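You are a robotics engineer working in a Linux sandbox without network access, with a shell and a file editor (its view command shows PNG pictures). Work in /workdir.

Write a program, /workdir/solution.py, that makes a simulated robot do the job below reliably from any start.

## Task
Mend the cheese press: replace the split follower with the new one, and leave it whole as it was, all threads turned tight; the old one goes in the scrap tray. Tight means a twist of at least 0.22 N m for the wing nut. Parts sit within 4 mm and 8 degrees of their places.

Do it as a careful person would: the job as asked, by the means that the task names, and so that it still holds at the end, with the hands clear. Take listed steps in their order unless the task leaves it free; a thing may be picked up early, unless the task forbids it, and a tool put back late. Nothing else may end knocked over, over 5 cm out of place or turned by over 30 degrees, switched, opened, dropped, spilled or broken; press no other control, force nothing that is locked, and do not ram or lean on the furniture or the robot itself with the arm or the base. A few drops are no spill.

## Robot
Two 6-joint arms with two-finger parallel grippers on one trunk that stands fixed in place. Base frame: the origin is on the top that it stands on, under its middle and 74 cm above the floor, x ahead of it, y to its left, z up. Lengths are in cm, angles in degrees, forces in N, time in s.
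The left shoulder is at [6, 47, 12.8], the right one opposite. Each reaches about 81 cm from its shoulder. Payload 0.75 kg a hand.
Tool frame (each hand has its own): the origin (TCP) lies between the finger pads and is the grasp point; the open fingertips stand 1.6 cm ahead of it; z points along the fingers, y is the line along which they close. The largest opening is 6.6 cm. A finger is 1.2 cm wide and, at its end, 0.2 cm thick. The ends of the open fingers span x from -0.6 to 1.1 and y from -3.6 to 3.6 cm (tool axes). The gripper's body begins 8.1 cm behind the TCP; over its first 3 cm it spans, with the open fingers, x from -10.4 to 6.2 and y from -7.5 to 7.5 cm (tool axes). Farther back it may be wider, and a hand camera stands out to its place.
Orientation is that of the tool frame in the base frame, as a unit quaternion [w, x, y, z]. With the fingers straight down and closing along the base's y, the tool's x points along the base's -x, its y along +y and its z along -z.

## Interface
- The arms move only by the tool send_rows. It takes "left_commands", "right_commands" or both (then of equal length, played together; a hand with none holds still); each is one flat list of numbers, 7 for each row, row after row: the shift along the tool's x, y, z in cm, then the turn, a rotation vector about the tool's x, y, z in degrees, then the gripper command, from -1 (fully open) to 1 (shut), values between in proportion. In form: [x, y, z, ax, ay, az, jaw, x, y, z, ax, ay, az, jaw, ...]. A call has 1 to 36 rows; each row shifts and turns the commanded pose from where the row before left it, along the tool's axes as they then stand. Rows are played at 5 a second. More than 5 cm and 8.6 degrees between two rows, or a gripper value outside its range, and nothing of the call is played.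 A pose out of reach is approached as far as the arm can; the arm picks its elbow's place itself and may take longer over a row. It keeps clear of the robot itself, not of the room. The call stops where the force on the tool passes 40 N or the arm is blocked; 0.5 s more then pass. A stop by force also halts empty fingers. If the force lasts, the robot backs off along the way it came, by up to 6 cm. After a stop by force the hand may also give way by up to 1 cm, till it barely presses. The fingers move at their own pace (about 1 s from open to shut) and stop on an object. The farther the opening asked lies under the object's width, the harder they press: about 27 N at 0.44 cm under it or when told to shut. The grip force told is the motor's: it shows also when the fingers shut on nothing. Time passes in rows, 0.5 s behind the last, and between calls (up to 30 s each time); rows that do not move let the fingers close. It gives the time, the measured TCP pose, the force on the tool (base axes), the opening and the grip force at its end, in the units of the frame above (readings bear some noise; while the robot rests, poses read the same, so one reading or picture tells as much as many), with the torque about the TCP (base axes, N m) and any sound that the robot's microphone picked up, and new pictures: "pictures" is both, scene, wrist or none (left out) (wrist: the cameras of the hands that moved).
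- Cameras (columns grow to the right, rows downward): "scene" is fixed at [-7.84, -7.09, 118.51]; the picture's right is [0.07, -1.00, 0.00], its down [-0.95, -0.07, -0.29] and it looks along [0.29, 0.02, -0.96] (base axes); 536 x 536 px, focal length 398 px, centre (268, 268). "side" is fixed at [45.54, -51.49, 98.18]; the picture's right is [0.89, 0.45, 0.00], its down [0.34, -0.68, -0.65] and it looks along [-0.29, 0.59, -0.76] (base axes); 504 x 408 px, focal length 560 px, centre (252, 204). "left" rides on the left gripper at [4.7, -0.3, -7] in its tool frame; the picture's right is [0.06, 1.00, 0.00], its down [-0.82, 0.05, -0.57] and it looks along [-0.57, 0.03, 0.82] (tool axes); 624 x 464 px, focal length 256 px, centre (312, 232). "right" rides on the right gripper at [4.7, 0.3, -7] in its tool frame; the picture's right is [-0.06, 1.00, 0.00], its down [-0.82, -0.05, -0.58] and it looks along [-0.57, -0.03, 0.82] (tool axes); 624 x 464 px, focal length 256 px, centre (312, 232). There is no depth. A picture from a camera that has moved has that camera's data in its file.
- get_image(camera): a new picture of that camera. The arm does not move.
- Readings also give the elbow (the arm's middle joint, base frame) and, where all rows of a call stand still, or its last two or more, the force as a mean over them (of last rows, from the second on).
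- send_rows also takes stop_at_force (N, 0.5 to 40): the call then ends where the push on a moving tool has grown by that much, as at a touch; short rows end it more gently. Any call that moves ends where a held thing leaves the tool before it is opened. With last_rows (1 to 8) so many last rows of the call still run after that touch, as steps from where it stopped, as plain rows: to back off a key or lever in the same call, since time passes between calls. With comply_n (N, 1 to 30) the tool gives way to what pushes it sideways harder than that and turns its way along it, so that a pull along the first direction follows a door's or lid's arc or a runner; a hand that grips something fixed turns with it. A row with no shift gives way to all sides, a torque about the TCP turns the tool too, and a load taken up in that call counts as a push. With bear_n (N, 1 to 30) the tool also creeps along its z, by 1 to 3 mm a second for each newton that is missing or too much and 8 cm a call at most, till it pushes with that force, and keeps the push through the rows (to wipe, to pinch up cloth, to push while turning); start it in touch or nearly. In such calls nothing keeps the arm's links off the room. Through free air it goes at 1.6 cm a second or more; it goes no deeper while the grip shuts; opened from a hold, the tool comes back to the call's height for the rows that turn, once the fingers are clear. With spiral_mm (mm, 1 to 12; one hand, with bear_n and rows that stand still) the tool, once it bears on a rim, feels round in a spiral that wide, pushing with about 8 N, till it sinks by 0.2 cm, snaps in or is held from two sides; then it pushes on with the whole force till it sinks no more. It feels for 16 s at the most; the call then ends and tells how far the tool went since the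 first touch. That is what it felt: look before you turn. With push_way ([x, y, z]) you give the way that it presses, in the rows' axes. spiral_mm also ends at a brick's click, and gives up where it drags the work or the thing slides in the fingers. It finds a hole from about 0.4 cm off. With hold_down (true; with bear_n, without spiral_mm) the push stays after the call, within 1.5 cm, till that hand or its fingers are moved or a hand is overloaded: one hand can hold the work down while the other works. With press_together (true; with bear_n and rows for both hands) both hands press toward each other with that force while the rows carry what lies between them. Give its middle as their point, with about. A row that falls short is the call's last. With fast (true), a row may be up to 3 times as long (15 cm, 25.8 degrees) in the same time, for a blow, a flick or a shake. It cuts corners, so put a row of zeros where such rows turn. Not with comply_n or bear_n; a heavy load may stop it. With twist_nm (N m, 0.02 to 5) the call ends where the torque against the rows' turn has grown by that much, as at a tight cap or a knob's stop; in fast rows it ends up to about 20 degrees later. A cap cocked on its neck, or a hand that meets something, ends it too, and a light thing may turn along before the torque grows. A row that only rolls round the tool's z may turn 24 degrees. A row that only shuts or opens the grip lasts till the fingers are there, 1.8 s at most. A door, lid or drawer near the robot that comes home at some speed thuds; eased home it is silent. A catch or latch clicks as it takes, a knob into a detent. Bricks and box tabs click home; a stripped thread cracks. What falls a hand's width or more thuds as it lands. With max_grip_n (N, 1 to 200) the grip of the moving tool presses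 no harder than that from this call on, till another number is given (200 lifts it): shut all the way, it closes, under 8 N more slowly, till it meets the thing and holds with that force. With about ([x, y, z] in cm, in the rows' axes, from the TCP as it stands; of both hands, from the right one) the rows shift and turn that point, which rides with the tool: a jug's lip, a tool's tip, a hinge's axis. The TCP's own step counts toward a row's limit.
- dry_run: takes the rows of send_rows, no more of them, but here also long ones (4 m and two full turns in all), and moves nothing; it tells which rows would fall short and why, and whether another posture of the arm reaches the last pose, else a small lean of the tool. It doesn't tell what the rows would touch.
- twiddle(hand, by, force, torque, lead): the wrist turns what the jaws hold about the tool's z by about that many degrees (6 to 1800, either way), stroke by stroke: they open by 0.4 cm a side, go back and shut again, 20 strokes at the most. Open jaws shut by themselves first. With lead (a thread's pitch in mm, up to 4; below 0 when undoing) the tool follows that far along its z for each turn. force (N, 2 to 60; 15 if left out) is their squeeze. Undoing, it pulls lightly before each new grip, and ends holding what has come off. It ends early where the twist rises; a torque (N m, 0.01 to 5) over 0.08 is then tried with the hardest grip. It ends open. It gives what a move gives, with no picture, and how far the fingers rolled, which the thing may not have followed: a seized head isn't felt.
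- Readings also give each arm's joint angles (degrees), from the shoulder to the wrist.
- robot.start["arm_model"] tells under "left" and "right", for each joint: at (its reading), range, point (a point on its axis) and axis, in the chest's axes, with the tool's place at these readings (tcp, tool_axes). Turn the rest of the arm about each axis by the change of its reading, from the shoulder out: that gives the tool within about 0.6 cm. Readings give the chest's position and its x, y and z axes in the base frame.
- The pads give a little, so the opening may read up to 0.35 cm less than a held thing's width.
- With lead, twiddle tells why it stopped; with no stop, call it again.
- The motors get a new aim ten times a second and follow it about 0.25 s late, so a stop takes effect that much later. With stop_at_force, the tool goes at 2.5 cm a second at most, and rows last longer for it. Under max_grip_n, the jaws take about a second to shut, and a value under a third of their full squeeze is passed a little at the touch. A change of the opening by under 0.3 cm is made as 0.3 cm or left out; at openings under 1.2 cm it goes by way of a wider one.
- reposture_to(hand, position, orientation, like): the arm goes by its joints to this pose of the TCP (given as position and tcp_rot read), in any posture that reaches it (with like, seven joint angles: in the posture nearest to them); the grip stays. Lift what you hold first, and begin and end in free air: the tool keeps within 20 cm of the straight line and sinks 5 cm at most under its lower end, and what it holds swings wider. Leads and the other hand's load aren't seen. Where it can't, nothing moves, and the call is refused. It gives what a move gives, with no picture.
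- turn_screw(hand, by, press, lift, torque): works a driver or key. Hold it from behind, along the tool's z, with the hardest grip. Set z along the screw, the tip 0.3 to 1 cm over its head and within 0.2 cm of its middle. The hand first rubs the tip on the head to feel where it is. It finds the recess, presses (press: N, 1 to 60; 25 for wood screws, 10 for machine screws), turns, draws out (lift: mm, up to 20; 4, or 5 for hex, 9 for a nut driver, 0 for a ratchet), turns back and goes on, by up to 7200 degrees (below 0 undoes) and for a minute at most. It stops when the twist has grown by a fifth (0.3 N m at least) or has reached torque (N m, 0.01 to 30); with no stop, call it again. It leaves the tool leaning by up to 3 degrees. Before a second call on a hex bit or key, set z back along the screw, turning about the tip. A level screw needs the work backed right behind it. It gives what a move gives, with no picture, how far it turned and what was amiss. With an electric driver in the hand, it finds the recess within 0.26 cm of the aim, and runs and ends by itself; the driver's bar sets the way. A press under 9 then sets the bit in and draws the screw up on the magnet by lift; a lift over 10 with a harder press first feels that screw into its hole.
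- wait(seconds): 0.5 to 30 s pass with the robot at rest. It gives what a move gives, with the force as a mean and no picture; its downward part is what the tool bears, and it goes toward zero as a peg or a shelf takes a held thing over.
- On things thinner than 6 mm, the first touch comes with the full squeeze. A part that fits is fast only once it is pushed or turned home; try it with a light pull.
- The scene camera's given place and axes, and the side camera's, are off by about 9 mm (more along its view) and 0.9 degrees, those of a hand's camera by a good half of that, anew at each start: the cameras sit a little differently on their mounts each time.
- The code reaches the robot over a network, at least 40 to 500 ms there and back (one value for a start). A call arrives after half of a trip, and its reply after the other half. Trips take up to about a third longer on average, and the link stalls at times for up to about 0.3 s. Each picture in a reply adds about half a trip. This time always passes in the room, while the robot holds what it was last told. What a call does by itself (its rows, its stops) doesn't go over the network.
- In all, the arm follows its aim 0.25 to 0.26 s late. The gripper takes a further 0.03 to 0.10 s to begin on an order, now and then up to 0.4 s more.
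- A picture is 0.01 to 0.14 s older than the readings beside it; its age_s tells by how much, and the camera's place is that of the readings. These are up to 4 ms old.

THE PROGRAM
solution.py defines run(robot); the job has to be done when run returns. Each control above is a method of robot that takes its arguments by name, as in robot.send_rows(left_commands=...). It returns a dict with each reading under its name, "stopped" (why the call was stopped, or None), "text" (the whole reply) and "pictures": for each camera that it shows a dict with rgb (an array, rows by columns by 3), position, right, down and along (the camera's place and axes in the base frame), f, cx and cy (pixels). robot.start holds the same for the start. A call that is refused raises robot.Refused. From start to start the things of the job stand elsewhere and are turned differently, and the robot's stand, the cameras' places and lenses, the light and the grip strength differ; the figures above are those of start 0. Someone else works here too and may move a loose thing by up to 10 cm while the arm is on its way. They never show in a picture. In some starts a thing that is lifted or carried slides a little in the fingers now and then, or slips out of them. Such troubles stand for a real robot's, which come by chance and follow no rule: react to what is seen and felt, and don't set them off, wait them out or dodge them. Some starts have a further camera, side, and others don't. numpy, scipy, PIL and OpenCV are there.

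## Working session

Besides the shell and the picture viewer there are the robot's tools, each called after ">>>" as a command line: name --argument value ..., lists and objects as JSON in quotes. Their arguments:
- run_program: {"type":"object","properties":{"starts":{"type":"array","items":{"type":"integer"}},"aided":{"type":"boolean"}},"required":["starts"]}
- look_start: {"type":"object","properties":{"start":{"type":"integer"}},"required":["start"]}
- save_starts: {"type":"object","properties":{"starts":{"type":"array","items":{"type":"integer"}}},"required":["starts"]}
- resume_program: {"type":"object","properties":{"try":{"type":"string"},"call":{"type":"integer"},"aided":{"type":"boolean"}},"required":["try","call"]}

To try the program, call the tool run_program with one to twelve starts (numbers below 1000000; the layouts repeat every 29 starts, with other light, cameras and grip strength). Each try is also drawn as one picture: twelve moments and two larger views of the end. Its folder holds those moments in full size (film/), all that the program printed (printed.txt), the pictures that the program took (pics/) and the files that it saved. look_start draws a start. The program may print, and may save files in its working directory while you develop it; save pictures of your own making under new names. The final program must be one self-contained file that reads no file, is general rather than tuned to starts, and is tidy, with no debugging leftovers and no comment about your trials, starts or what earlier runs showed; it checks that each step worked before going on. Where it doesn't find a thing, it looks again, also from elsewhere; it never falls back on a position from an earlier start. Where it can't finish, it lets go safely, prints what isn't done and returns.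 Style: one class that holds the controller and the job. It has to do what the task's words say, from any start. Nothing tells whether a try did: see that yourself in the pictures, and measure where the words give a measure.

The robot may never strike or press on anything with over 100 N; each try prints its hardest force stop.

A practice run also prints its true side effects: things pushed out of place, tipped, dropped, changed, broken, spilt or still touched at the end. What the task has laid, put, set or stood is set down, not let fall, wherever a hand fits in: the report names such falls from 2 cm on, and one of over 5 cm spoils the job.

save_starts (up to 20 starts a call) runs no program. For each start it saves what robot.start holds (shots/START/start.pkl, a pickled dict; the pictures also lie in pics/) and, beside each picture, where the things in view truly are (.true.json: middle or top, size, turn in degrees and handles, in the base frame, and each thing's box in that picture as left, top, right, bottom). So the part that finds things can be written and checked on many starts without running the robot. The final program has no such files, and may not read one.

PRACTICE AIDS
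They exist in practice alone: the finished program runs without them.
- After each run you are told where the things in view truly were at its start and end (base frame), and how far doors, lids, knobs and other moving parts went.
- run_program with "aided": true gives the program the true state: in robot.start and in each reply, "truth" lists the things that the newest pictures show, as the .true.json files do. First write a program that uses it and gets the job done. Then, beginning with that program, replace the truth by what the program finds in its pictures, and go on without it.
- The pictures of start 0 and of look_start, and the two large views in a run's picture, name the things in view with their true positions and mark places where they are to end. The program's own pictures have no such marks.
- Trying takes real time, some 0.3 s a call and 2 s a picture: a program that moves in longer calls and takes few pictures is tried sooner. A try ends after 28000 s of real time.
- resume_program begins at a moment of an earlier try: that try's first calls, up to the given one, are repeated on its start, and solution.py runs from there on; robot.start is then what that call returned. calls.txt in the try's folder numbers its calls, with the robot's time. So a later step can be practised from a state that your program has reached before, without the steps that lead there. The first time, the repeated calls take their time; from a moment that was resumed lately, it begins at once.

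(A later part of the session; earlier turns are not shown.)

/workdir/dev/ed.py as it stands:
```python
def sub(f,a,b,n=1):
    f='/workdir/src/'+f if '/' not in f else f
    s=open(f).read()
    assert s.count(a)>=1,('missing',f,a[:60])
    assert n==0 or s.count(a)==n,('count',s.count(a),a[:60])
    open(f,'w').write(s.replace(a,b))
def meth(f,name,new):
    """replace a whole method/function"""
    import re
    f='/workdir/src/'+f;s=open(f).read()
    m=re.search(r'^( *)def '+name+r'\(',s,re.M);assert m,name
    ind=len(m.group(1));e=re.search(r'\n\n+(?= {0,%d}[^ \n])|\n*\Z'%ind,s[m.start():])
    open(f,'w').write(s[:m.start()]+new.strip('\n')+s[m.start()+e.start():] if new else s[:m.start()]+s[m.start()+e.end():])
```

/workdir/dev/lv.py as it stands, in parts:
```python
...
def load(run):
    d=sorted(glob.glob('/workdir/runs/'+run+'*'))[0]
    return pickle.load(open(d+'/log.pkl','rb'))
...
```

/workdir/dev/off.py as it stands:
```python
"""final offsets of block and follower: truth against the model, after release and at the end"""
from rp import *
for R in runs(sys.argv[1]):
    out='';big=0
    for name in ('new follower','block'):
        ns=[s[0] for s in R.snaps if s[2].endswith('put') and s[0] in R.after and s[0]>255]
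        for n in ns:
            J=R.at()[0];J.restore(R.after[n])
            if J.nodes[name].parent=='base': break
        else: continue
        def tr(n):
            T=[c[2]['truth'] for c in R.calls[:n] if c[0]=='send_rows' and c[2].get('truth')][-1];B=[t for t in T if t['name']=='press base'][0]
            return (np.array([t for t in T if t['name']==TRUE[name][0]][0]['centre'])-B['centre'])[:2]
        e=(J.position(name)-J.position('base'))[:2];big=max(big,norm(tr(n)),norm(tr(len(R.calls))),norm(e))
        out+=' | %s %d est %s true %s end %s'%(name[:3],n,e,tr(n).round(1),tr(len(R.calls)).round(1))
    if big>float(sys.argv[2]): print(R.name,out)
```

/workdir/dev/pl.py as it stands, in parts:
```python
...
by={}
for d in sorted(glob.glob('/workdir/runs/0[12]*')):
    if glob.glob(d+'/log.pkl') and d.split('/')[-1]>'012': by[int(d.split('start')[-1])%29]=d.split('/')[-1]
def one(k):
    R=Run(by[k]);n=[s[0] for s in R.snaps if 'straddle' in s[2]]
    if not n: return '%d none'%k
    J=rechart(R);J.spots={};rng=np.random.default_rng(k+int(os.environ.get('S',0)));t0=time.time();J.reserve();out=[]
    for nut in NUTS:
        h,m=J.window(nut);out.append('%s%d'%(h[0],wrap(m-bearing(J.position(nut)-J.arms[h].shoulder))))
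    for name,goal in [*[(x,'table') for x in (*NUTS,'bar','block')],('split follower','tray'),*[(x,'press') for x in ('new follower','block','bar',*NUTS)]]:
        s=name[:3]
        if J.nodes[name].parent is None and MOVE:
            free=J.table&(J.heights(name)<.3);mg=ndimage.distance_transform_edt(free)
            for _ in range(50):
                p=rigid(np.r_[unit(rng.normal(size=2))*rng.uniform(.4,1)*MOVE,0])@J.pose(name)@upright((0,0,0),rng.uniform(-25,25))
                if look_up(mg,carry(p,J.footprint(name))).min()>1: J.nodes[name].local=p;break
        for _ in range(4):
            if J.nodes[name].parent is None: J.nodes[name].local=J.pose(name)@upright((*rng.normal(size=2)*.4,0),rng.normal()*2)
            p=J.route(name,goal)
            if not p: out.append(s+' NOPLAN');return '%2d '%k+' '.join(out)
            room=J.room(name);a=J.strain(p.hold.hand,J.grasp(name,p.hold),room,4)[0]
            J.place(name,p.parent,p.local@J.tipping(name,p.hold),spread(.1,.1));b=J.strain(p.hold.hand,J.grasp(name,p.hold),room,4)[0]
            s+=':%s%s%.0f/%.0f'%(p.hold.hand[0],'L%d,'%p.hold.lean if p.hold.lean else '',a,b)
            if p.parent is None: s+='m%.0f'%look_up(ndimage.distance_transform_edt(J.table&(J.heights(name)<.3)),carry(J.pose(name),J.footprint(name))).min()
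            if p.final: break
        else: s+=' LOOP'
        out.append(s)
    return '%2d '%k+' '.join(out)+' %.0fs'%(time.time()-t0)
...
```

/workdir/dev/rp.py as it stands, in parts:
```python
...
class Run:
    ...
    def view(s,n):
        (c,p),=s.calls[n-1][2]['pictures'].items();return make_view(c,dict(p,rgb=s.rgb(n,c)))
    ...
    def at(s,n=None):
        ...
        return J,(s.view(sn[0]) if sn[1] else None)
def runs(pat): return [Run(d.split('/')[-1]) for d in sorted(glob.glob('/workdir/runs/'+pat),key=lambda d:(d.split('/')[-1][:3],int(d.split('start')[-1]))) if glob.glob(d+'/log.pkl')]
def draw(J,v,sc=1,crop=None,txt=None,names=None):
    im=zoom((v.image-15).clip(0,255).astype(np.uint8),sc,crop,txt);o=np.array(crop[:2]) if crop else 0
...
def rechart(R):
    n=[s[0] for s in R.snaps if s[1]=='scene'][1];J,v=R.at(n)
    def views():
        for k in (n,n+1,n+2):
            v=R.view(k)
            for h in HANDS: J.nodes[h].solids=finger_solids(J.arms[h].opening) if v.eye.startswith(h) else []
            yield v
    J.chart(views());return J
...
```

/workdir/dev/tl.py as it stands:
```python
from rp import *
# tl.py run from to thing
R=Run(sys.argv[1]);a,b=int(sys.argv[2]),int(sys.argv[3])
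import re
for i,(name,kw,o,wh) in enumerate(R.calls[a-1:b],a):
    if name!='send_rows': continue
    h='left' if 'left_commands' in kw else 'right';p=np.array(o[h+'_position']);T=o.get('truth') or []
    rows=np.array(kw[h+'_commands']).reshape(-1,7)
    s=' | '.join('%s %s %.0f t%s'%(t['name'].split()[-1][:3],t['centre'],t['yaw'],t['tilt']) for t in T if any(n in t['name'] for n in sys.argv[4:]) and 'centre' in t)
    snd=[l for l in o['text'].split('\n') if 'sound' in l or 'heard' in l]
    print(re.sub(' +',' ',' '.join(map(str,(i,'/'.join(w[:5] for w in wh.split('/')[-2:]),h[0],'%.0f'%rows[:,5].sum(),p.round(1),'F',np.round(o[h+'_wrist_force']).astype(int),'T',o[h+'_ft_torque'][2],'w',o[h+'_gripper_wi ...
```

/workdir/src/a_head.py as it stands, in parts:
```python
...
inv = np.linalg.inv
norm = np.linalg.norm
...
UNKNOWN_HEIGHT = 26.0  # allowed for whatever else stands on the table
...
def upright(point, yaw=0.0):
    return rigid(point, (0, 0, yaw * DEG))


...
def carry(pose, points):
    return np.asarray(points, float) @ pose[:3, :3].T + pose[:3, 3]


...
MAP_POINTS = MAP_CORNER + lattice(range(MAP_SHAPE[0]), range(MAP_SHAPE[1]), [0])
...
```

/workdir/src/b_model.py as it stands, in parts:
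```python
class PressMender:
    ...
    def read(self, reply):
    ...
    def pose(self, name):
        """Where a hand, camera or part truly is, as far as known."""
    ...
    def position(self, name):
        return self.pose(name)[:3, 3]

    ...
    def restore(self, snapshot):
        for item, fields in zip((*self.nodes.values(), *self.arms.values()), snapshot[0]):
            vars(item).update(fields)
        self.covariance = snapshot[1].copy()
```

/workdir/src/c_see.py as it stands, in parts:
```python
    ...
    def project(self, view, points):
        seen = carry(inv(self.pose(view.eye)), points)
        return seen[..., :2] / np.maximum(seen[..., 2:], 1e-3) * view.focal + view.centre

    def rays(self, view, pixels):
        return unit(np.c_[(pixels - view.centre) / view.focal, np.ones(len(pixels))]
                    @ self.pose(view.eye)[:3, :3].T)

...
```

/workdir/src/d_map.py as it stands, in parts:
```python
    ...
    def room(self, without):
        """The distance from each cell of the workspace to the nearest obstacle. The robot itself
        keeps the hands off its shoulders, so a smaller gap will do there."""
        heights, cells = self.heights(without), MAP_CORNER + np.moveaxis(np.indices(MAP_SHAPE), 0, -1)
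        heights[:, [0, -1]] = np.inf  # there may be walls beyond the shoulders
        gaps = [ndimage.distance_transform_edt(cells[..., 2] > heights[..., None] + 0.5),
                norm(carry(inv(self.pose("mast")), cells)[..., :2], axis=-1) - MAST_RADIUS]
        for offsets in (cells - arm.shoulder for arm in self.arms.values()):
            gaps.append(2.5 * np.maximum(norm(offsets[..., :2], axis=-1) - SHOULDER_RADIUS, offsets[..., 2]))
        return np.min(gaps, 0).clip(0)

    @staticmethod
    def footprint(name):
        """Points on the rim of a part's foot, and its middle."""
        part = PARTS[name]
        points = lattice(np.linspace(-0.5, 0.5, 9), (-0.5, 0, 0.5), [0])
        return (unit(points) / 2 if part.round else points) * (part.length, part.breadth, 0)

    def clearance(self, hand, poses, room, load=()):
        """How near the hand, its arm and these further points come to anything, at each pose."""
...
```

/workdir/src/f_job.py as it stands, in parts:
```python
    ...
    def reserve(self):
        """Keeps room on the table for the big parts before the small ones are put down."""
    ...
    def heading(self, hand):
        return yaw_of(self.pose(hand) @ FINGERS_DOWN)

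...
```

View /workdir/runs/030_start155/film.png

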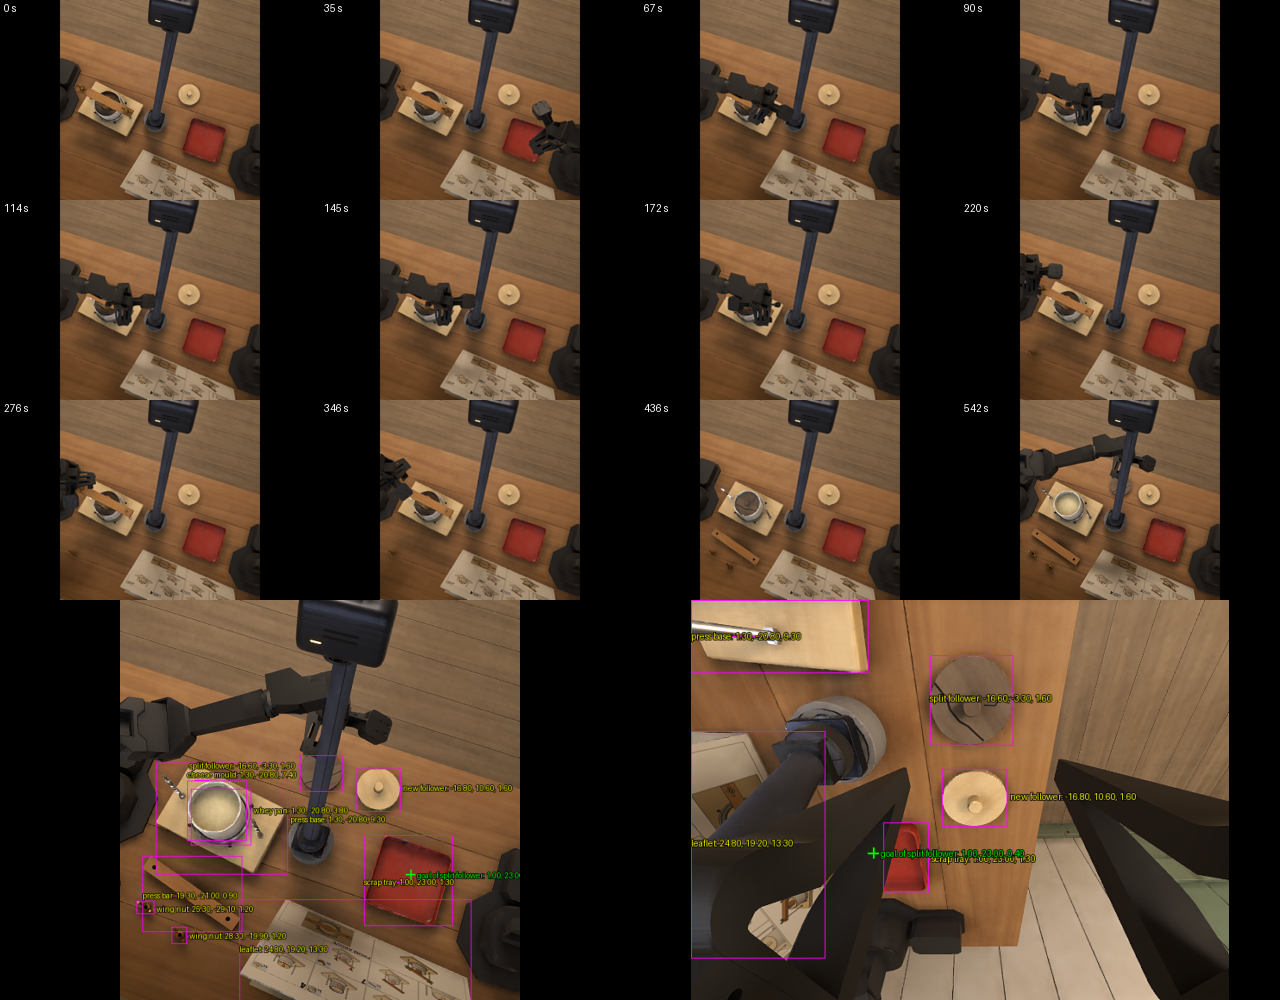

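```bash
cd /workdir/dev; export OMP_NUM_THREADS=1; cat > q.py <<'E'
from rp import *
for r,a,b in (('030_start155',246,264),('030_start126',249,270)):
    R=Run(r)
    for i in range(a,b):
        name,kw,o,wh=R.calls[i-1]
        if name=='send_rows':
            h='left' if 'left_commands' in kw else 'right'
            extra=[l for l in o['text'].split('\n') if not l.startswith(('left_','right_','clock','chest','truth'))]
            print(i,wh[-22:],h[0],len(kw[h+'_commands'])//7,np.round(o[h+'_position'],1),' '.join(extra)[:170])
E
python3 q.py
```

```text
247 bring/put/reach/travel r 22 [-17.4  -2.3   6.1] right joints allow a turn about the tool's z of: [140.0, -200.0]
249 bring/put/lower/move r 5 [-17.3  -2.4   5.1] right joints allow a turn about the tool's z of: [140.0, -200.0]
250 bring/put/lower/move r 4 [-17.3  -2.4   4.4] right joints allow a turn about the tool's z of: [140.0, -200.0]
251 bring/put/lower/move r 4 [-17.4  -2.4   3.6] right joints allow a turn about the tool's z of: [140.0, -200.0]
252 bring/put/lower/move r 5 [-17.3  -2.4   2.8] right joints allow a turn about the tool's z of: [140.0, -200.0]
254 bring/put/grip r 2 [-17.3  -2.4   2.8] right joints allow a turn about the tool's z of: [140.0, -200.0]
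255 bring/put/rise/move r 5 [-17.4  -2.3   6.1] right joints allow a turn about the tool's z of: [140.0, -200.0]
257 bring/take/grip l 2 [30.8 47.2 30.9] left joints allow a turn about the tool's z of: [170.0, -170.0]
258 take/reach/rest/travel r 36 [-17.6  -2.2  22.3] right hand out of reach, approached as far as the arm can: row 6 (row 6: the arm would meet the robot's body; short by 1.1 cm and 0.0 degrees) right joints allow a turn a
259 back_off/grip r 2 [-17.6  -2.2  22.4] right joints allow a turn about the tool's z of: [40.0, -200.0]
260 back_off/rise/move r 7 [-17.7  -2.1  22.7] right joints allow a turn about the tool's z of: [40.0, -200.0]
261 take/reach/rest/travel r 31 [-17.6  -1.9  22.1] right hand out of reach, approached as far as the arm can: row 2 (row 2: the arm would meet the robot's body; short by 3.1 cm and 0.0 degrees) right joints allow a turn a
262 back_off/rise/move r 7 [-17.6  -2.   22.4] right joints allow a turn about the tool's z of: [40.0, -200.0]
263 take/reach/rest/travel r 31 [-17.6  -2.   22.2] right hand out of reach, approached as far as the arm can: row 2 (row 2: the arm would meet the robot's body; short by 3.2 cm and 0.0 degrees) right joints allow a turn a
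250 bring/put/reach/travel r 22 [-15.4  -3.4  18.1] right hand out of reach, approached as far as the arm can: row 15 (row 15: the arm would meet the robot's body; short by 0.7 cm and 0.0 degrees) right joints allow a turn
252 bring/put/lower/move r 6 [-15.4  -3.4  18.1] right hand out of reach, approached as far as the arm can: row 1 (row 1: the arm would meet the robot's body; short by 0.5 cm and 0.0 degrees) right joints allow a turn a
254 bring/put/lower/move r 6 [-15.5  -3.3  18.1] right hand out of reach, approached as far as the arm can: row 1 (row 1: the arm would meet the robot's body; short by 0.6 cm and 0.0 degrees) right joints allow a turn a
256 bring/put/lower/move r 6 [-15.5  -3.3  18.1] right hand out of reach, approached as far as the arm can: row 1 (row 1: the arm would meet the robot's body; short by 0.6 cm and 0.0 degrees) right joints allow a turn a
258 back_off/rise/move r 7 [-15.5  -3.3  18.1] right hand out of reach, approached as far as the arm can: row 1 (row 1: the arm would meet the robot's body; short by 0.6 cm and 0.0 degrees) right joints allow a turn a
259 bring/put/reach/travel r 9 [-15.5  -3.3  18.1] right hand out of reach, approached as far as the arm can: row 2 (row 2: the arm would meet the robot's body; short by 0.8 cm and 1.0 degrees) right joints allow a turn a
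261 bring/put/lower/move r 6 [-15.5  -3.3  18.1] right hand out of reach, approached as far as the arm can: row 1 (row 1: the arm would meet the robot's body; short by 0.7 cm and 0.0 degrees) right joints allow a turn a
263 bring/put/lower/move r 6 [-15.5  -3.3  18.1] right hand out of reach, approached as far as the arm can: row 1 (row 1: the arm would meet the robot's body; short by 0.8 cm and 1.0 degrees) right joints allow a turn a
265 bring/put/lower/move r 6 [-15.5  -3.3  18.1] right hand out of reach, approached as far as the arm can: row 1 (row 1: the arm would meet the robot's body; short by 0.7 cm and 1.0 degrees) right joints allow a turn a
267 back_off/rise/move r 7 [-15.5  -3.3  18.1] right hand out of reach, approached as far as the arm can: row 1 (row 1: the arm would meet the robot's body; short by 0.7 cm and 0.0 degrees) right joints allow a turn a
268 ut/insert/reach/travel r 20 [-15.5  -3.3  18.1] right hand out of reach, approached as far as the arm can: row 1 (row 1: the arm would meet the robot's body; short by 1.4 cm and 0.0 degrees) right joints allow a turn a
269 back_off/rise/move r 7 [-15.5  -3.3  18.1] right hand out of reach, approached as far as the arm can: row 1 (row 1: the arm would meet the robot's body; short by 0.7 cm and 0.0 degrees) right joints allow a turn a
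```

```bash
cd /workdir/dev; export OMP_NUM_THREADS=1; cat > q.py <<'E'
from rp import *
for r,n in (('030_start126',253),):
    R=Run(r);J,v=R.at(n);print('model gap where stuck',J.clearance('right',J.pose('right')[None],J.room('split follower')))
E
python3 q.py; python3 off.py '0[23][09]*' 0.19; python3 tl.py '030*125' 290 345 block 'new foll' base | cut -c1-190 | sed -n 1,45p
```

```text
model gap where stuck [-1.13]
020_start33  | new 293 est [-0.   -0.06] true [-0.1  0. ] end [0. 0.] | blo 317 est [0.01 0.11] true [0.1 0.2] end [0.1 0.1]
020_start34  | new 322 est [ 0.09 -0.07] true [ 0.1 -0.2] end [ 0.1 -0.1] | blo 345 est [0.01 0.09] true [0. 0.] end [0.1 0.1]
020_start38  | new 294 est [0.08 0.01] true [ 0.1 -0.1] end [ 0.1 -0.1] | blo 322 est [ 0.01 -0.04] true [ 0.  -0.1] end [ 0.  -0.2]
020_start39  | new 328 est [0.06 0.11] true [-0.1  0. ] end [ 0.  -0.1] | blo 352 est [-0.03 -0.05] true [ 0.  -0.1] end [ 0.  -0.2]
020_start59  | new 361 est [ 0.13 -0.09] true [0.1 0.1] end [-0.2 -0.1] | blo 390 est [-0.06 -0.02] true [-0.3  0. ] end [-0.2  0. ]
029_start92  | new 337 est [0.07 0.16] true [0.1 0.2] end [0.1 0.1] | blo 363 est [0.06 0.08] true [0.1 0. ] end [0.2 0.1]
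029_start99  | new 290 est [-0.02 -0.01] true [0. 0.] end [0.1 0. ] | blo 318 est [ 0.05 -0.04] true [ 0.1 -0.2] end [0.1 0. ]
029_start113  | new 306 est [ 0.05 -0.03] true [0.  0.2] end [0. 0.] | blo 338 est [0.03 0.01] true [-0.1 -0.1] end [0. 0.]
029_start115  | new 318 est [ 0.06 -0.02] true [0. 0.] end [ 0.1 -0.1] | blo 343 est [ 0.03 -0.08] true [ 0.  -0.2] end [ 0.  -0.2]
030_start125  | new 290 est [-0.02  0.01] true [0. 0.] end [ 0.  -0.1] | blo 316 est [ 0.03 -0.08] true [ 0.  -0.2] end [ 0.  -0.3]
030_start137  | new 316 est [-0.02 -0.02] true [-0.1  0.2] end [-0.2  0. ] | blo 341 est [0.   0.01] true [-0.1  0.1] end [-0.1  0. ]
030_start139  | new 300 est [-0.04 -0.  ] true [0.  0.2] end [-0.1  0. ] | blo 325 est [-0.03  0.06] true [-0.1  0.1] end [-0.1  0. ]
291 put/grip r 0 [17.2 10. 12.2] F [0 1 2] T -0.03 w 4.96 | bas [16.5 10.5 9.3] 89 t0 | fol [16.5 10.5 10.5] 83 t0 | blo [14.4 31.0 2.5] 180 t0 
292 rise/move r 0 [17.2 9.9 16. ] F [2 13 3] T -0.04 w 4.96 | bas [16.5 10.5 9.3] 89 t0 | fol [16.5 10.5 10.5] 83 t0 | blo [14.4 31.0 2.5] 180 t0 
294 rest/trave r 59 [29.6 -47.9 31.3] F [4 1 4] T 0.04 w 4.96 | bas [16.5 10.5 9.3] 89 t0 | fol [16.5 10.5 10.5] 83 t0 | blo [14.4 31.0 2.5] 180 t0 
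295 reach/trave l 30 [14.8 31.3 11.5] F [-1 0 -2] T 0.04 w 6.6 | bas [16.5 10.5 9.3] 89 t0 | fol [16.5 10.5 10.5] 83 t0 | blo [14.4 31.0 2.5] 180 t0 
297 take/move l -0 [15. 31.3 7.1] F [-3 3 -1] T -0.07 w 6.6 | bas [16.5 10.5 9.3] 89 t0 | fol [16.5 10.5 10.5] 83 t0 | blo [14.4 31.0 2.5] 180 t0 
299 settl/move l -0 [15. 31.1 4.6] F [0 2 2] T 0.08 w 6.6 | bas [16.5 10.5 9.3] 89 t0 | fol [16.5 10.5 10.5] 83 t0 | blo [14.4 31.0 2.5] 180 t0 
300 settl/move l 0 [15. 31.2 4.4] F [0 0 -1] T 0.09 w 6.6 | bas [16.5 10.5 9.3] 89 t0 | fol [16.5 10.5 10.5] 83 t0 | blo [14.4 31.0 2.5] 180 t0 
301 take/grip l 0 [15. 31.2 4.4] F [-1 1 0] T 0.05 w 4.66 | bas [16.5 10.5 9.3] 89 t0 | fol [16.5 10.5 10.5] 83 t0 | blo [14.5 31.1 2.5] 179 t0 
303 rise/move l 0 [15.1 31.2 6.4] F [0 1 -2] T 0.0 w 4.66 | bas [16.5 10.5 9.3] 89 t0 | fol [16.5 10.5 10.5] 83 t0 | blo [14.5 31.1 4.5] 179 t0 
304 reach/trave l 29 [19.5 11.4 18.1] F [-2 5 -4] T 0.01 w 4.66 | bas [16.5 10.5 9.3] 89 t0 | fol [16.5 10.5 10.5] 83 t0 | blo [19.0 11.4 16.1] 150 t1 
306 settl/move l -0 [17. 10.5 17. ] F [0 0 -2] T 0.04 w 4.66 | bas [16.5 10.5 9.3] 89 t0 | fol [16.5 10.5 10.5] 83 t0 | blo [16.5 10.4 15.0] 150 t1 
307 settl/move l 0 [17. 10.5 17.1] F [0 -2 -1] T 0.01 w 4.66 | bas [16.5 10.5 9.3] 89 t0 | fol [16.5 10.5 10.5] 83 t0 | blo [16.5 10.5 15.1] 150 t1 
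308 settl/move l -0 [17. 10.4 17.2] F [2 -8 1] T 0.0 w 4.66 | bas [16.5 10.5 9.3] 89 t0 | fol [16.5 10.5 10.5] 83 t0 | blo [16.5 10.4 15.3] 150 t1 
310 settl/move l 0 [17. 10.4 16.8] F [0 0 -1] T -0.01 w 4.66 | bas [16.5 10.5 9.3] 89 t0 | fol [16.5 10.5 10.5] 83 t0 | blo [16.5 10.4 14.8] 150 t0 
311 settl/move l 0 [17. 10.4 16.8] F [-1 4 -4] T 0.05 w 4.66 | bas [16.5 10.5 9.3] 89 t0 | fol [16.5 10.5 10.5] 83 t0 | blo [16.4 10.3 14.8] 150 t0 
312 lower/move l 0 [17. 10.4 16. ] F [-1 3 -2] T 0.02 w 4.66 | bas [16.5 10.5 9.3] 89 t0 | fol [16.5 10.4 10.5] 83 t0 | blo [16.4 10.3 14.0] 150 t0 
314 lower/move l 0 [17. 10.4 15. ] F [0 -1 -2] T -0.01 w 4.66 | bas [16.5 10.5 9.3] 89 t0 | fol [16.5 10.4 10.5] 83 t0 | blo [16.5 10.4 13.0] 150 t0 
315 lower/move l -0 [17. 10.3 14.7] F [2 -2 3] T -0.01 w 4.66 | bas [16.5 10.5 9.3] 89 t0 | fol [16.5 10.4 10.5] 83 t0 | blo [16.5 10.3 12.7] 150 t0 
317 put/grip l 0 [17. 10.3 14.7] F [1 -3 2] T 0.02 w 6.6 | bas [16.5 10.5 9.3] 89 t0 | fol [16.5 10.4 10.5] 83 t0 | blo [16.5 10.3 12.7] 150 t0 
318 rise/move l 0 [17. 10.3 18.5] F [2 -7 2] T -0.04 w 6.6 | bas [16.5 10.5 9.3] 89 t0 | fol [16.5 10.4 10.5] 83 t0 | blo [16.5 10.3 12.7] 150 t0 
320 take/grip l 0 [17. 10.3 18.5] F [0 0 -1] T -0.02 w 5.6 | bas [16.5 10.5 9.3] 89 t0 | fol [16.5 10.4 10.5] 83 t0 | blo [16.5 10.3 12.7] 150 t0 
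321 reach/trave l 61 [-0.1 20.4 8.9] F [-1 -2 1] T -0.06 w 5.6 | bas [16.5 10.5 9.3] 89 t0 | fol [16.5 10.4 10.5] 83 t0 | blo [16.5 10.3 12.7] 150 t0 
323 take/move l -1 [-0.1 20.2 4.3] F [0 1 1] T 0.06 w 5.6 | bas [16.5 10.5 9.3] 89 t0 | fol [16.5 10.4 10.5] 83 t0 | blo [16.5 10.3 12.7] 150 t0 
325 settl/move l 0 [-0.1 20.2 2. ] F [1 1 -1] T 0.05 w 5.6 | bas [16.5 10.5 9.3] 89 t0 | fol [16.5 10.4 10.5] 83 t0 | blo [16.5 10.3 12.7] 150 t0 
326 settl/move l 0 [-0.1 20.2 2. ] F [0 1 -1] T 0.04 w 5.6 | bas [16.5 10.5 9.3] 89 t0 | fol [16.5 10.4 10.5] 83 t0 | blo [16.5 10.3 12.7] 150 t0 
327 take/grip l 0 [-0.1 20.2 2. ] F [0 -1 0] T 0.02 w 3.12 | bas [16.5 10.5 9.3] 89 t0 | fol [16.5 10.4 10.5] 83 t0 | blo [16.5 10.3 12.7] 150 t0 
329 rise/move l -0 [-0.1 20.3 3.8] F [1 0 -4] T 0.06 w 3.12 | bas [16.5 10.5 9.3] 89 t0 | fol [16.5 10.4 10.5] 83 t0 | blo [16.5 10.3 12.7] 150 t0 
330 reach/trave l -29 [14.2 10.3 22.4] F [1 0 4] T 0.02 w 3.12 | bas [16.5 10.5 9.3] 89 t0 | fol [16.5 10.4 10.5] 83 t0 | blo [16.5 10.3 12.7] 150 t0 
332 settl/move l -0 [16.8 10.3 20.6] F [0 3 -4] T 0.02 w 3.12 | bas [16.5 10.5 9.3] 89 t0 | fol [16.5 10.4 10.5] 83 t0 | blo [16.5 10.3 12.7] 150 t0 
333 settl/move l -0 [16.9 10.2 21. ] F [1 -3 1] T -0.01 w 3.12 | bas [16.5 10.5 9.3] 89 t0 | fol [16.5 10.4 10.5] 83 t0 | blo [16.5 10.3 12.7] 150 t0 
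335 settl/move l -0 [16.9 10.2 20.4] F [2 -4 0] T 0.01 w 3.12 | bas [16.5 10.5 9.3] 89 t0 | fol [16.5 10.4 10.5] 83 t0 | blo [16.5 10.3 12.7] 150 t0 
336 settl/move l -0 [16.9 10.2 20.6] F [2 -6 2] T 0.01 w 3.12 | bas [16.5 10.5 9.3] 89 t0 | fol [16.5 10.4 10.5] 83 t0 | blo [16.5 10.3 12.7] 150 t0 
337 settl/move l -0 [17. 10.2 20.5] F [2 -9 2] T -0.03 w 3.12 | bas [16.5 10.5 9.3] 89 t0 | fol [16.5 10.4 10.5] 83 t0 | blo [16.5 10.3 12.7] 150 t0 
338 settl/move l -0 [16.9 10.3 20.5] F [2 -5 -2] T 0.0 w 3.12 | bas [16.5 10.5 9.3] 89 t0 | fol [16.5 10.4 10.5] 83 t0 | blo [16.5 10.3 12.7] 150 t0 
339 settl/move l 0 [16.9 10.3 20.6] F [1 -1 -3] T -0.03 w 3.12 | bas [16.5 10.5 9.3] 89 t0 | fol [16.5 10.4 10.5] 83 t0 | blo [16.5 10.3 12.7] 150 t0 
340 lower/move l -0 [16.9 10.3 19.8] F [1 -3 -1] T 0.0 w 3.12 | bas [16.5 10.5 9.3] 89 t0 | fol [16.5 10.4 10.5] 83 t0 | blo [16.5 10.3 12.7] 150 t0 
342 lower/move l -0 [16.9 10.3 18.9] F [1 -4 1] T -0.04 w 3.12 | bas [16.5 10.5 9.3] 89 t0 | fol [16.5 10.4 10.5] 83 t0 | blo [16.5 10.3 12.7] 150 t0 
343 lower/move l -0 [16.8 10.3 17.9] F [0 2 -4] T 0.02 w 3.12 | bas [16.5 10.5 9.3] 89 t0 | fol [16.5 10.4 10.5] 83 t0 | blo [16.5 10.3 12.7] 150 t0 
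344 lower/move l 0 [16.8 10.3 17.2] F [3 -9 7] T -0.03 w 3.12 | bas [16.5 10.5 9.3] 89 t0 | fol [16.5 10.4 10.5] 83 t0 | blo [16.5 10.2 12.7] 150 t0 
```

```bash
cd /workdir/dev; export OMP_NUM_THREADS=1; cat > q.py <<'E'
from ed import *
sub('d_map.py','''        return np.min(gaps, 0).clip(0)
''','''        return np.minimum.accumulate(np.min(gaps, 0).clip(0)[..., ::-1], 2)[..., ::-1].copy()
''')
sub('d_map.py','''        """The distance from each cell of the workspace to the nearest obstacle. The robot itself
        keeps the hands off its shoulders, so a smaller gap will do there."""''','''        """How near obstacles come to each cell of the workspace, or to the way down to it. The robot
        itself keeps the hands off its shoulders, so a smaller gap will do there."""''')
E
python3 q.py; cat > q2.py <<'E'
from rp import *
rows=[]
for R in runs('0[123]*'):
    if R.name<'015': continue
    ns=[s[0] for s in R.snaps if s[2].endswith('put') and s[0] in R.after and s[0]>255];J=R.at()[0];got=[]
    for n in ns:
        J.restore(R.after[n])
        if J.nodes['block'].parent=='base' and J.nodes['bar'].parent is None and J.nodes['new follower'].parent=='base':
            T=[c[2]['truth'] for c in R.calls[:n] if c[0]=='send_rows' and c[2].get('truth')][-1];T={t['name']:t for t in T}
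            h=[s[1] for s in R.snaps if s[0]==n][0];Q=upright((0,0,0),-J.heading(h))[:2,:2]
            got.append(np.r_[Q@(J.position('block')-J.position('base'))[:2],Q@(np.array(T['pusher block']['centre'])-T['press base']['centre'])[:2]])
    if len(got)>=2: rows.append(np.r_[got[-2],got[-1]])
a=np.array(rows);a=a[abs(a).max(1)<1];print(len(a))
for nm,x in (('pre est',a[:,:2]),('pre true',a[:,2:4]),('pre err',a[:,:2]-a[:,2:4]),('post est',a[:,4:6]),('post true',a[:,6:]),('post err',a[:,4:6]-a[:,6:])): print(nm,'mean',x.mean(0),'sd',x.std(0).round(3).tolist(),'max',norm(x,axis=1).max().round(2))
print(np.corrcoef(a[:,4],a[:,6])[0,1],np.corrcoef(a[:,5],a[:,7])[0,1])
E
(timeout 500 python3 pl.py 10 > /tmp/p.txt 2>&1 &) ; timeout 550 python3 q2.py; sleep 20; cat /tmp/p.txt
```

```text
(no output)
```

```bash
ps aux --sort=-%cpu | head -8 | cut -c1-200; free -m; cat /tmp/p.txt; wc -l /tmp/pl10.txt; du -sh /workdir/runs/030_start125/log.pkl
```

```text
USER       PID %CPU %MEM    VSZ   RSS TTY      STAT START   TIME COMMAND
root     13689  2.0  0.0      0     0 ?        I<   05:47   0:08 [kworker/1:2H-kblockd]
root         1  0.5  0.3  67424 14632 ?        S<Ll  2026   7:47 /process_api --firecracker-init --addr 0.0.0.0:2024 --max-ws-buffer-size 32768 --block-local-connections --log-vsock-port 5002 --contro
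root        51  0.4  0.0      0     0 ?        S     2026   6:26 [kswapd0]
root     13370  0.1  0.0      0     0 ?        I    05:35   0:01 [kworker/0:0-virtio_vsock]
root     12820  0.0  0.0      0     0 ?        I    04:30   0:02 [kworker/1:0-virtio_vsock]
root        15  0.0  0.0      0     0 ?        I     2026   0:22 [rcu_preempt]
               total        used        free      shared  buff/cache   available
Mem:            3984         258        3818          13          62        3726
Swap:              0           0           0
29 /tmp/pl10.txt
26M	/workdir/runs/030_start125/log.pkl
```

```bash
cd /workdir/dev; export OMP_NUM_THREADS=1; python3 - <<'E'
s=open('rp.py').read()
s=s.replace("def runs(pat): return [Run(","def runs(pat): return (Run(").replace("if glob.glob(d+'/log.pkl')]\ndef draw","if glob.glob(d+'/log.pkl'))\ndef draw")
open('rp.py','w').write(s)
E
(timeout 400 python3 pl.py 10 > /tmp/p.txt 2>&1 &) ; timeout 400 python3 q2.py; sleep 30; cat /tmp/p.txt
```

```text
70
pre est mean [ 0.04 -0.  ] sd [0.054, 0.042] max 0.24
pre true mean [ 0.01 -0.03] sd [0.106, 0.067] max 0.32
pre err mean [0.03 0.03] sd [0.083, 0.054] max 0.27
post est mean [0.04 0.  ] sd [0.06, 0.042] max 0.17
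post true mean [ 0.02 -0.02] sd [0.098, 0.068] max 0.32
post err mean [0.02 0.02] sd [0.073, 0.051] max 0.26
0.6647594314369517 0.6720612161745927
```

```bash
cd /workdir/dev; export OMP_NUM_THREADS=1; sleep 20; cat /tmp/p.txt; sed -i 's/R=Run(by\[k\]);/R=Run(by.get(k) or sorted(glob.glob("\/workdir\/runs\/*_start%d"%k))[-1].split("\/")[-1]);/' pl.py; sed -i "s#runs/0\[12\]\*#runs/0[123]*#" pl.py; timeout 500 python3 pl.py 126 155
```

```text
10 r0 r-75 fir:r0/0m6 sec:r3/0m6 bar:r7/0m6 blo:r2/0m6 spl:r2/2m2:lL21,34/9 new:l6/18m2:rL7,28/4 blo:r0/2 bar:r0/7 fir:r0/0 sec:r0/2 87s
126 r-74 r0 fir:r1/0m6 sec:r0/0m6 bar:r0/0m6 blo:r0/0m6 spl:r2/4m2:lL21,28/9 new:l8/18m2:rL7,41/3 blo:r0/0 bar:r0/0 fir:r0/1 sec:r0/0 74s
155 r-74 r0 fir:r1/0m13 sec:r0/0m7 bar:r0/0m5 blo:r0/0m6 spl:r2/26m2:l20/0 new:lL31,25/75m5:r6/0 blo:r0/0 bar:r0/0 fir:r0/1 sec:r0/0 67s
```

```bash
cd /workdir/dev; export OMP_NUM_THREADS=1; cat > ch.py <<'E'
from rp import *
ims=[]
for r in sys.argv[1:]:
    R=Run(r);J=rechart(R);n=[s[0] for s in R.snaps if s[1]=='scene'][1];v=R.view(n);J.spots={};J.reserve();print({k:p[:2,3] for k,p in J.spots.items()})
    im=(v.image-15).clip(0,255).astype(np.uint8).copy()
    for m,c in ((J.table,(0,255,0)),(J.clutter==UNKNOWN_HEIGHT,(255,0,255)),(J.clutter>30,(0,255,255))):
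        e=m&~ndimage.binary_erosion(m)
        for p in J.project(v,MAP_POINTS[e.ravel()]): cv2.circle(im,tuple(p.astype(int)),1,c,-1)
    for k,p in J.spots.items():
        for q in J.project(v,carry(p,J.footprint(k))): cv2.circle(im,tuple(q.astype(int)),2,(0,0,255),-1)
    ims.append(im)
cv2.imwrite('/tmp/a.png',np.hstack(ims)[:,:,::-1])
E
timeout 300 python3 ch.py 030_start126 030_start155
```

```text
{'split follower': array([ 16., -12.]), 'bar': array([ 23., -23.])}
{'split follower': array([7., 9.]), 'bar': array([ 19., -21.])}
```

View /tmp/a.png

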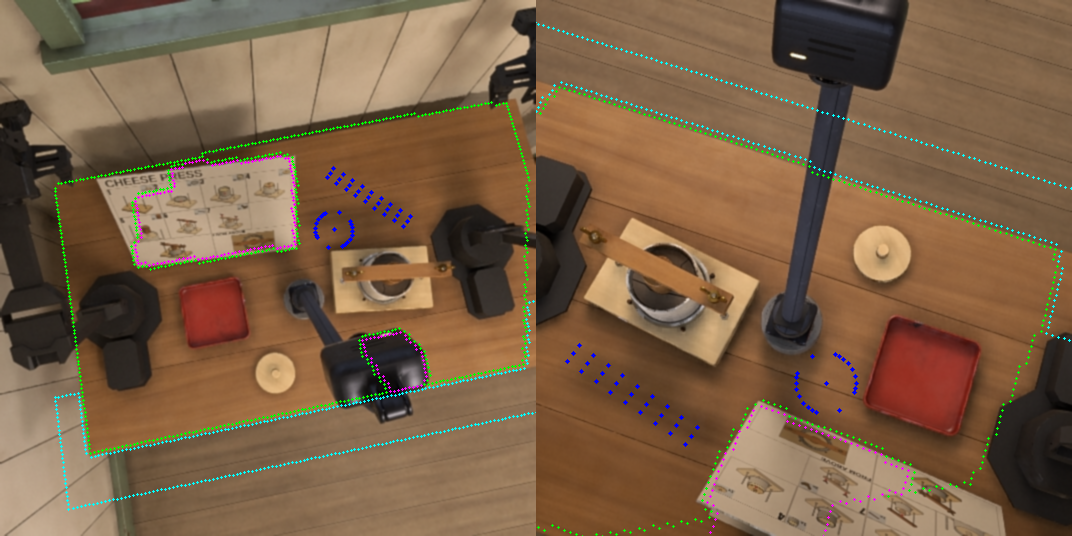

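```bash
cd /workdir/dev; export OMP_NUM_THREADS=1; cat > q.py <<'E'
from rp import *
seen=set()
for f in sorted(glob.glob('/workdir/shots/*/pics/*.true.json')):
    k=int(f.split('/')[3])%29
    for t in json.load(open(f))['things']:
        if t['name']=='leaflet' and k not in seen: seen.add(k);print(k,t['centre'],t['size'],t['yaw'],t['tilt'],t['foot_top_z'])
A=[];B=[]
for r,px in (('030_start126',(375,372)),('030_start155',(305,25))):
    R=Run(r);n=[s[0] for s in R.snaps if s[1]=='scene'][1];J,v=R.at(n);e=J.position(v.eye);w=J.rays(v,np.array([px],float))[0]
    M=np.eye(3)-np.outer(w,w);A.append(M);B.append(M@e);print(e,v.focal)
p=np.linalg.solve(sum(A),sum(B));print(p,carry(inv(J.pose('mast')),p))
E
python3 q.py
```

```text
10 [24.8, 19.2, 13.3] [42.0, 19.3, 26.5] -94.0 0 [0.0, 26.5]
12 [46.5, 5.5, 13.3] [42.0, 19.3, 26.5] -84.0 0 [0.0, 26.5]
14 [44.6, -2.9, 13.3] [42.0, 19.3, 26.5] -84.0 0 [0.0, 26.5]
26 [49.0, 10.1, 13.3] [42.0, 19.3, 26.5] -85.0 0 [0.0, 26.5]
4 [45.7, 3.3, 13.3] [42.0, 19.3, 26.5] -94.0 0 [0.0, 26.5]
5 [48.9, 12.5, 13.3] [42.0, 19.3, 26.5] -82.0 0 [0.0, 26.5]
[ -7.19  10.69 117.1 ] 446.9
[ 18.84   7.86 117.28] 697.3
[-13.52   0.48  68.28] [ 7.81  0.48 60.99]
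```

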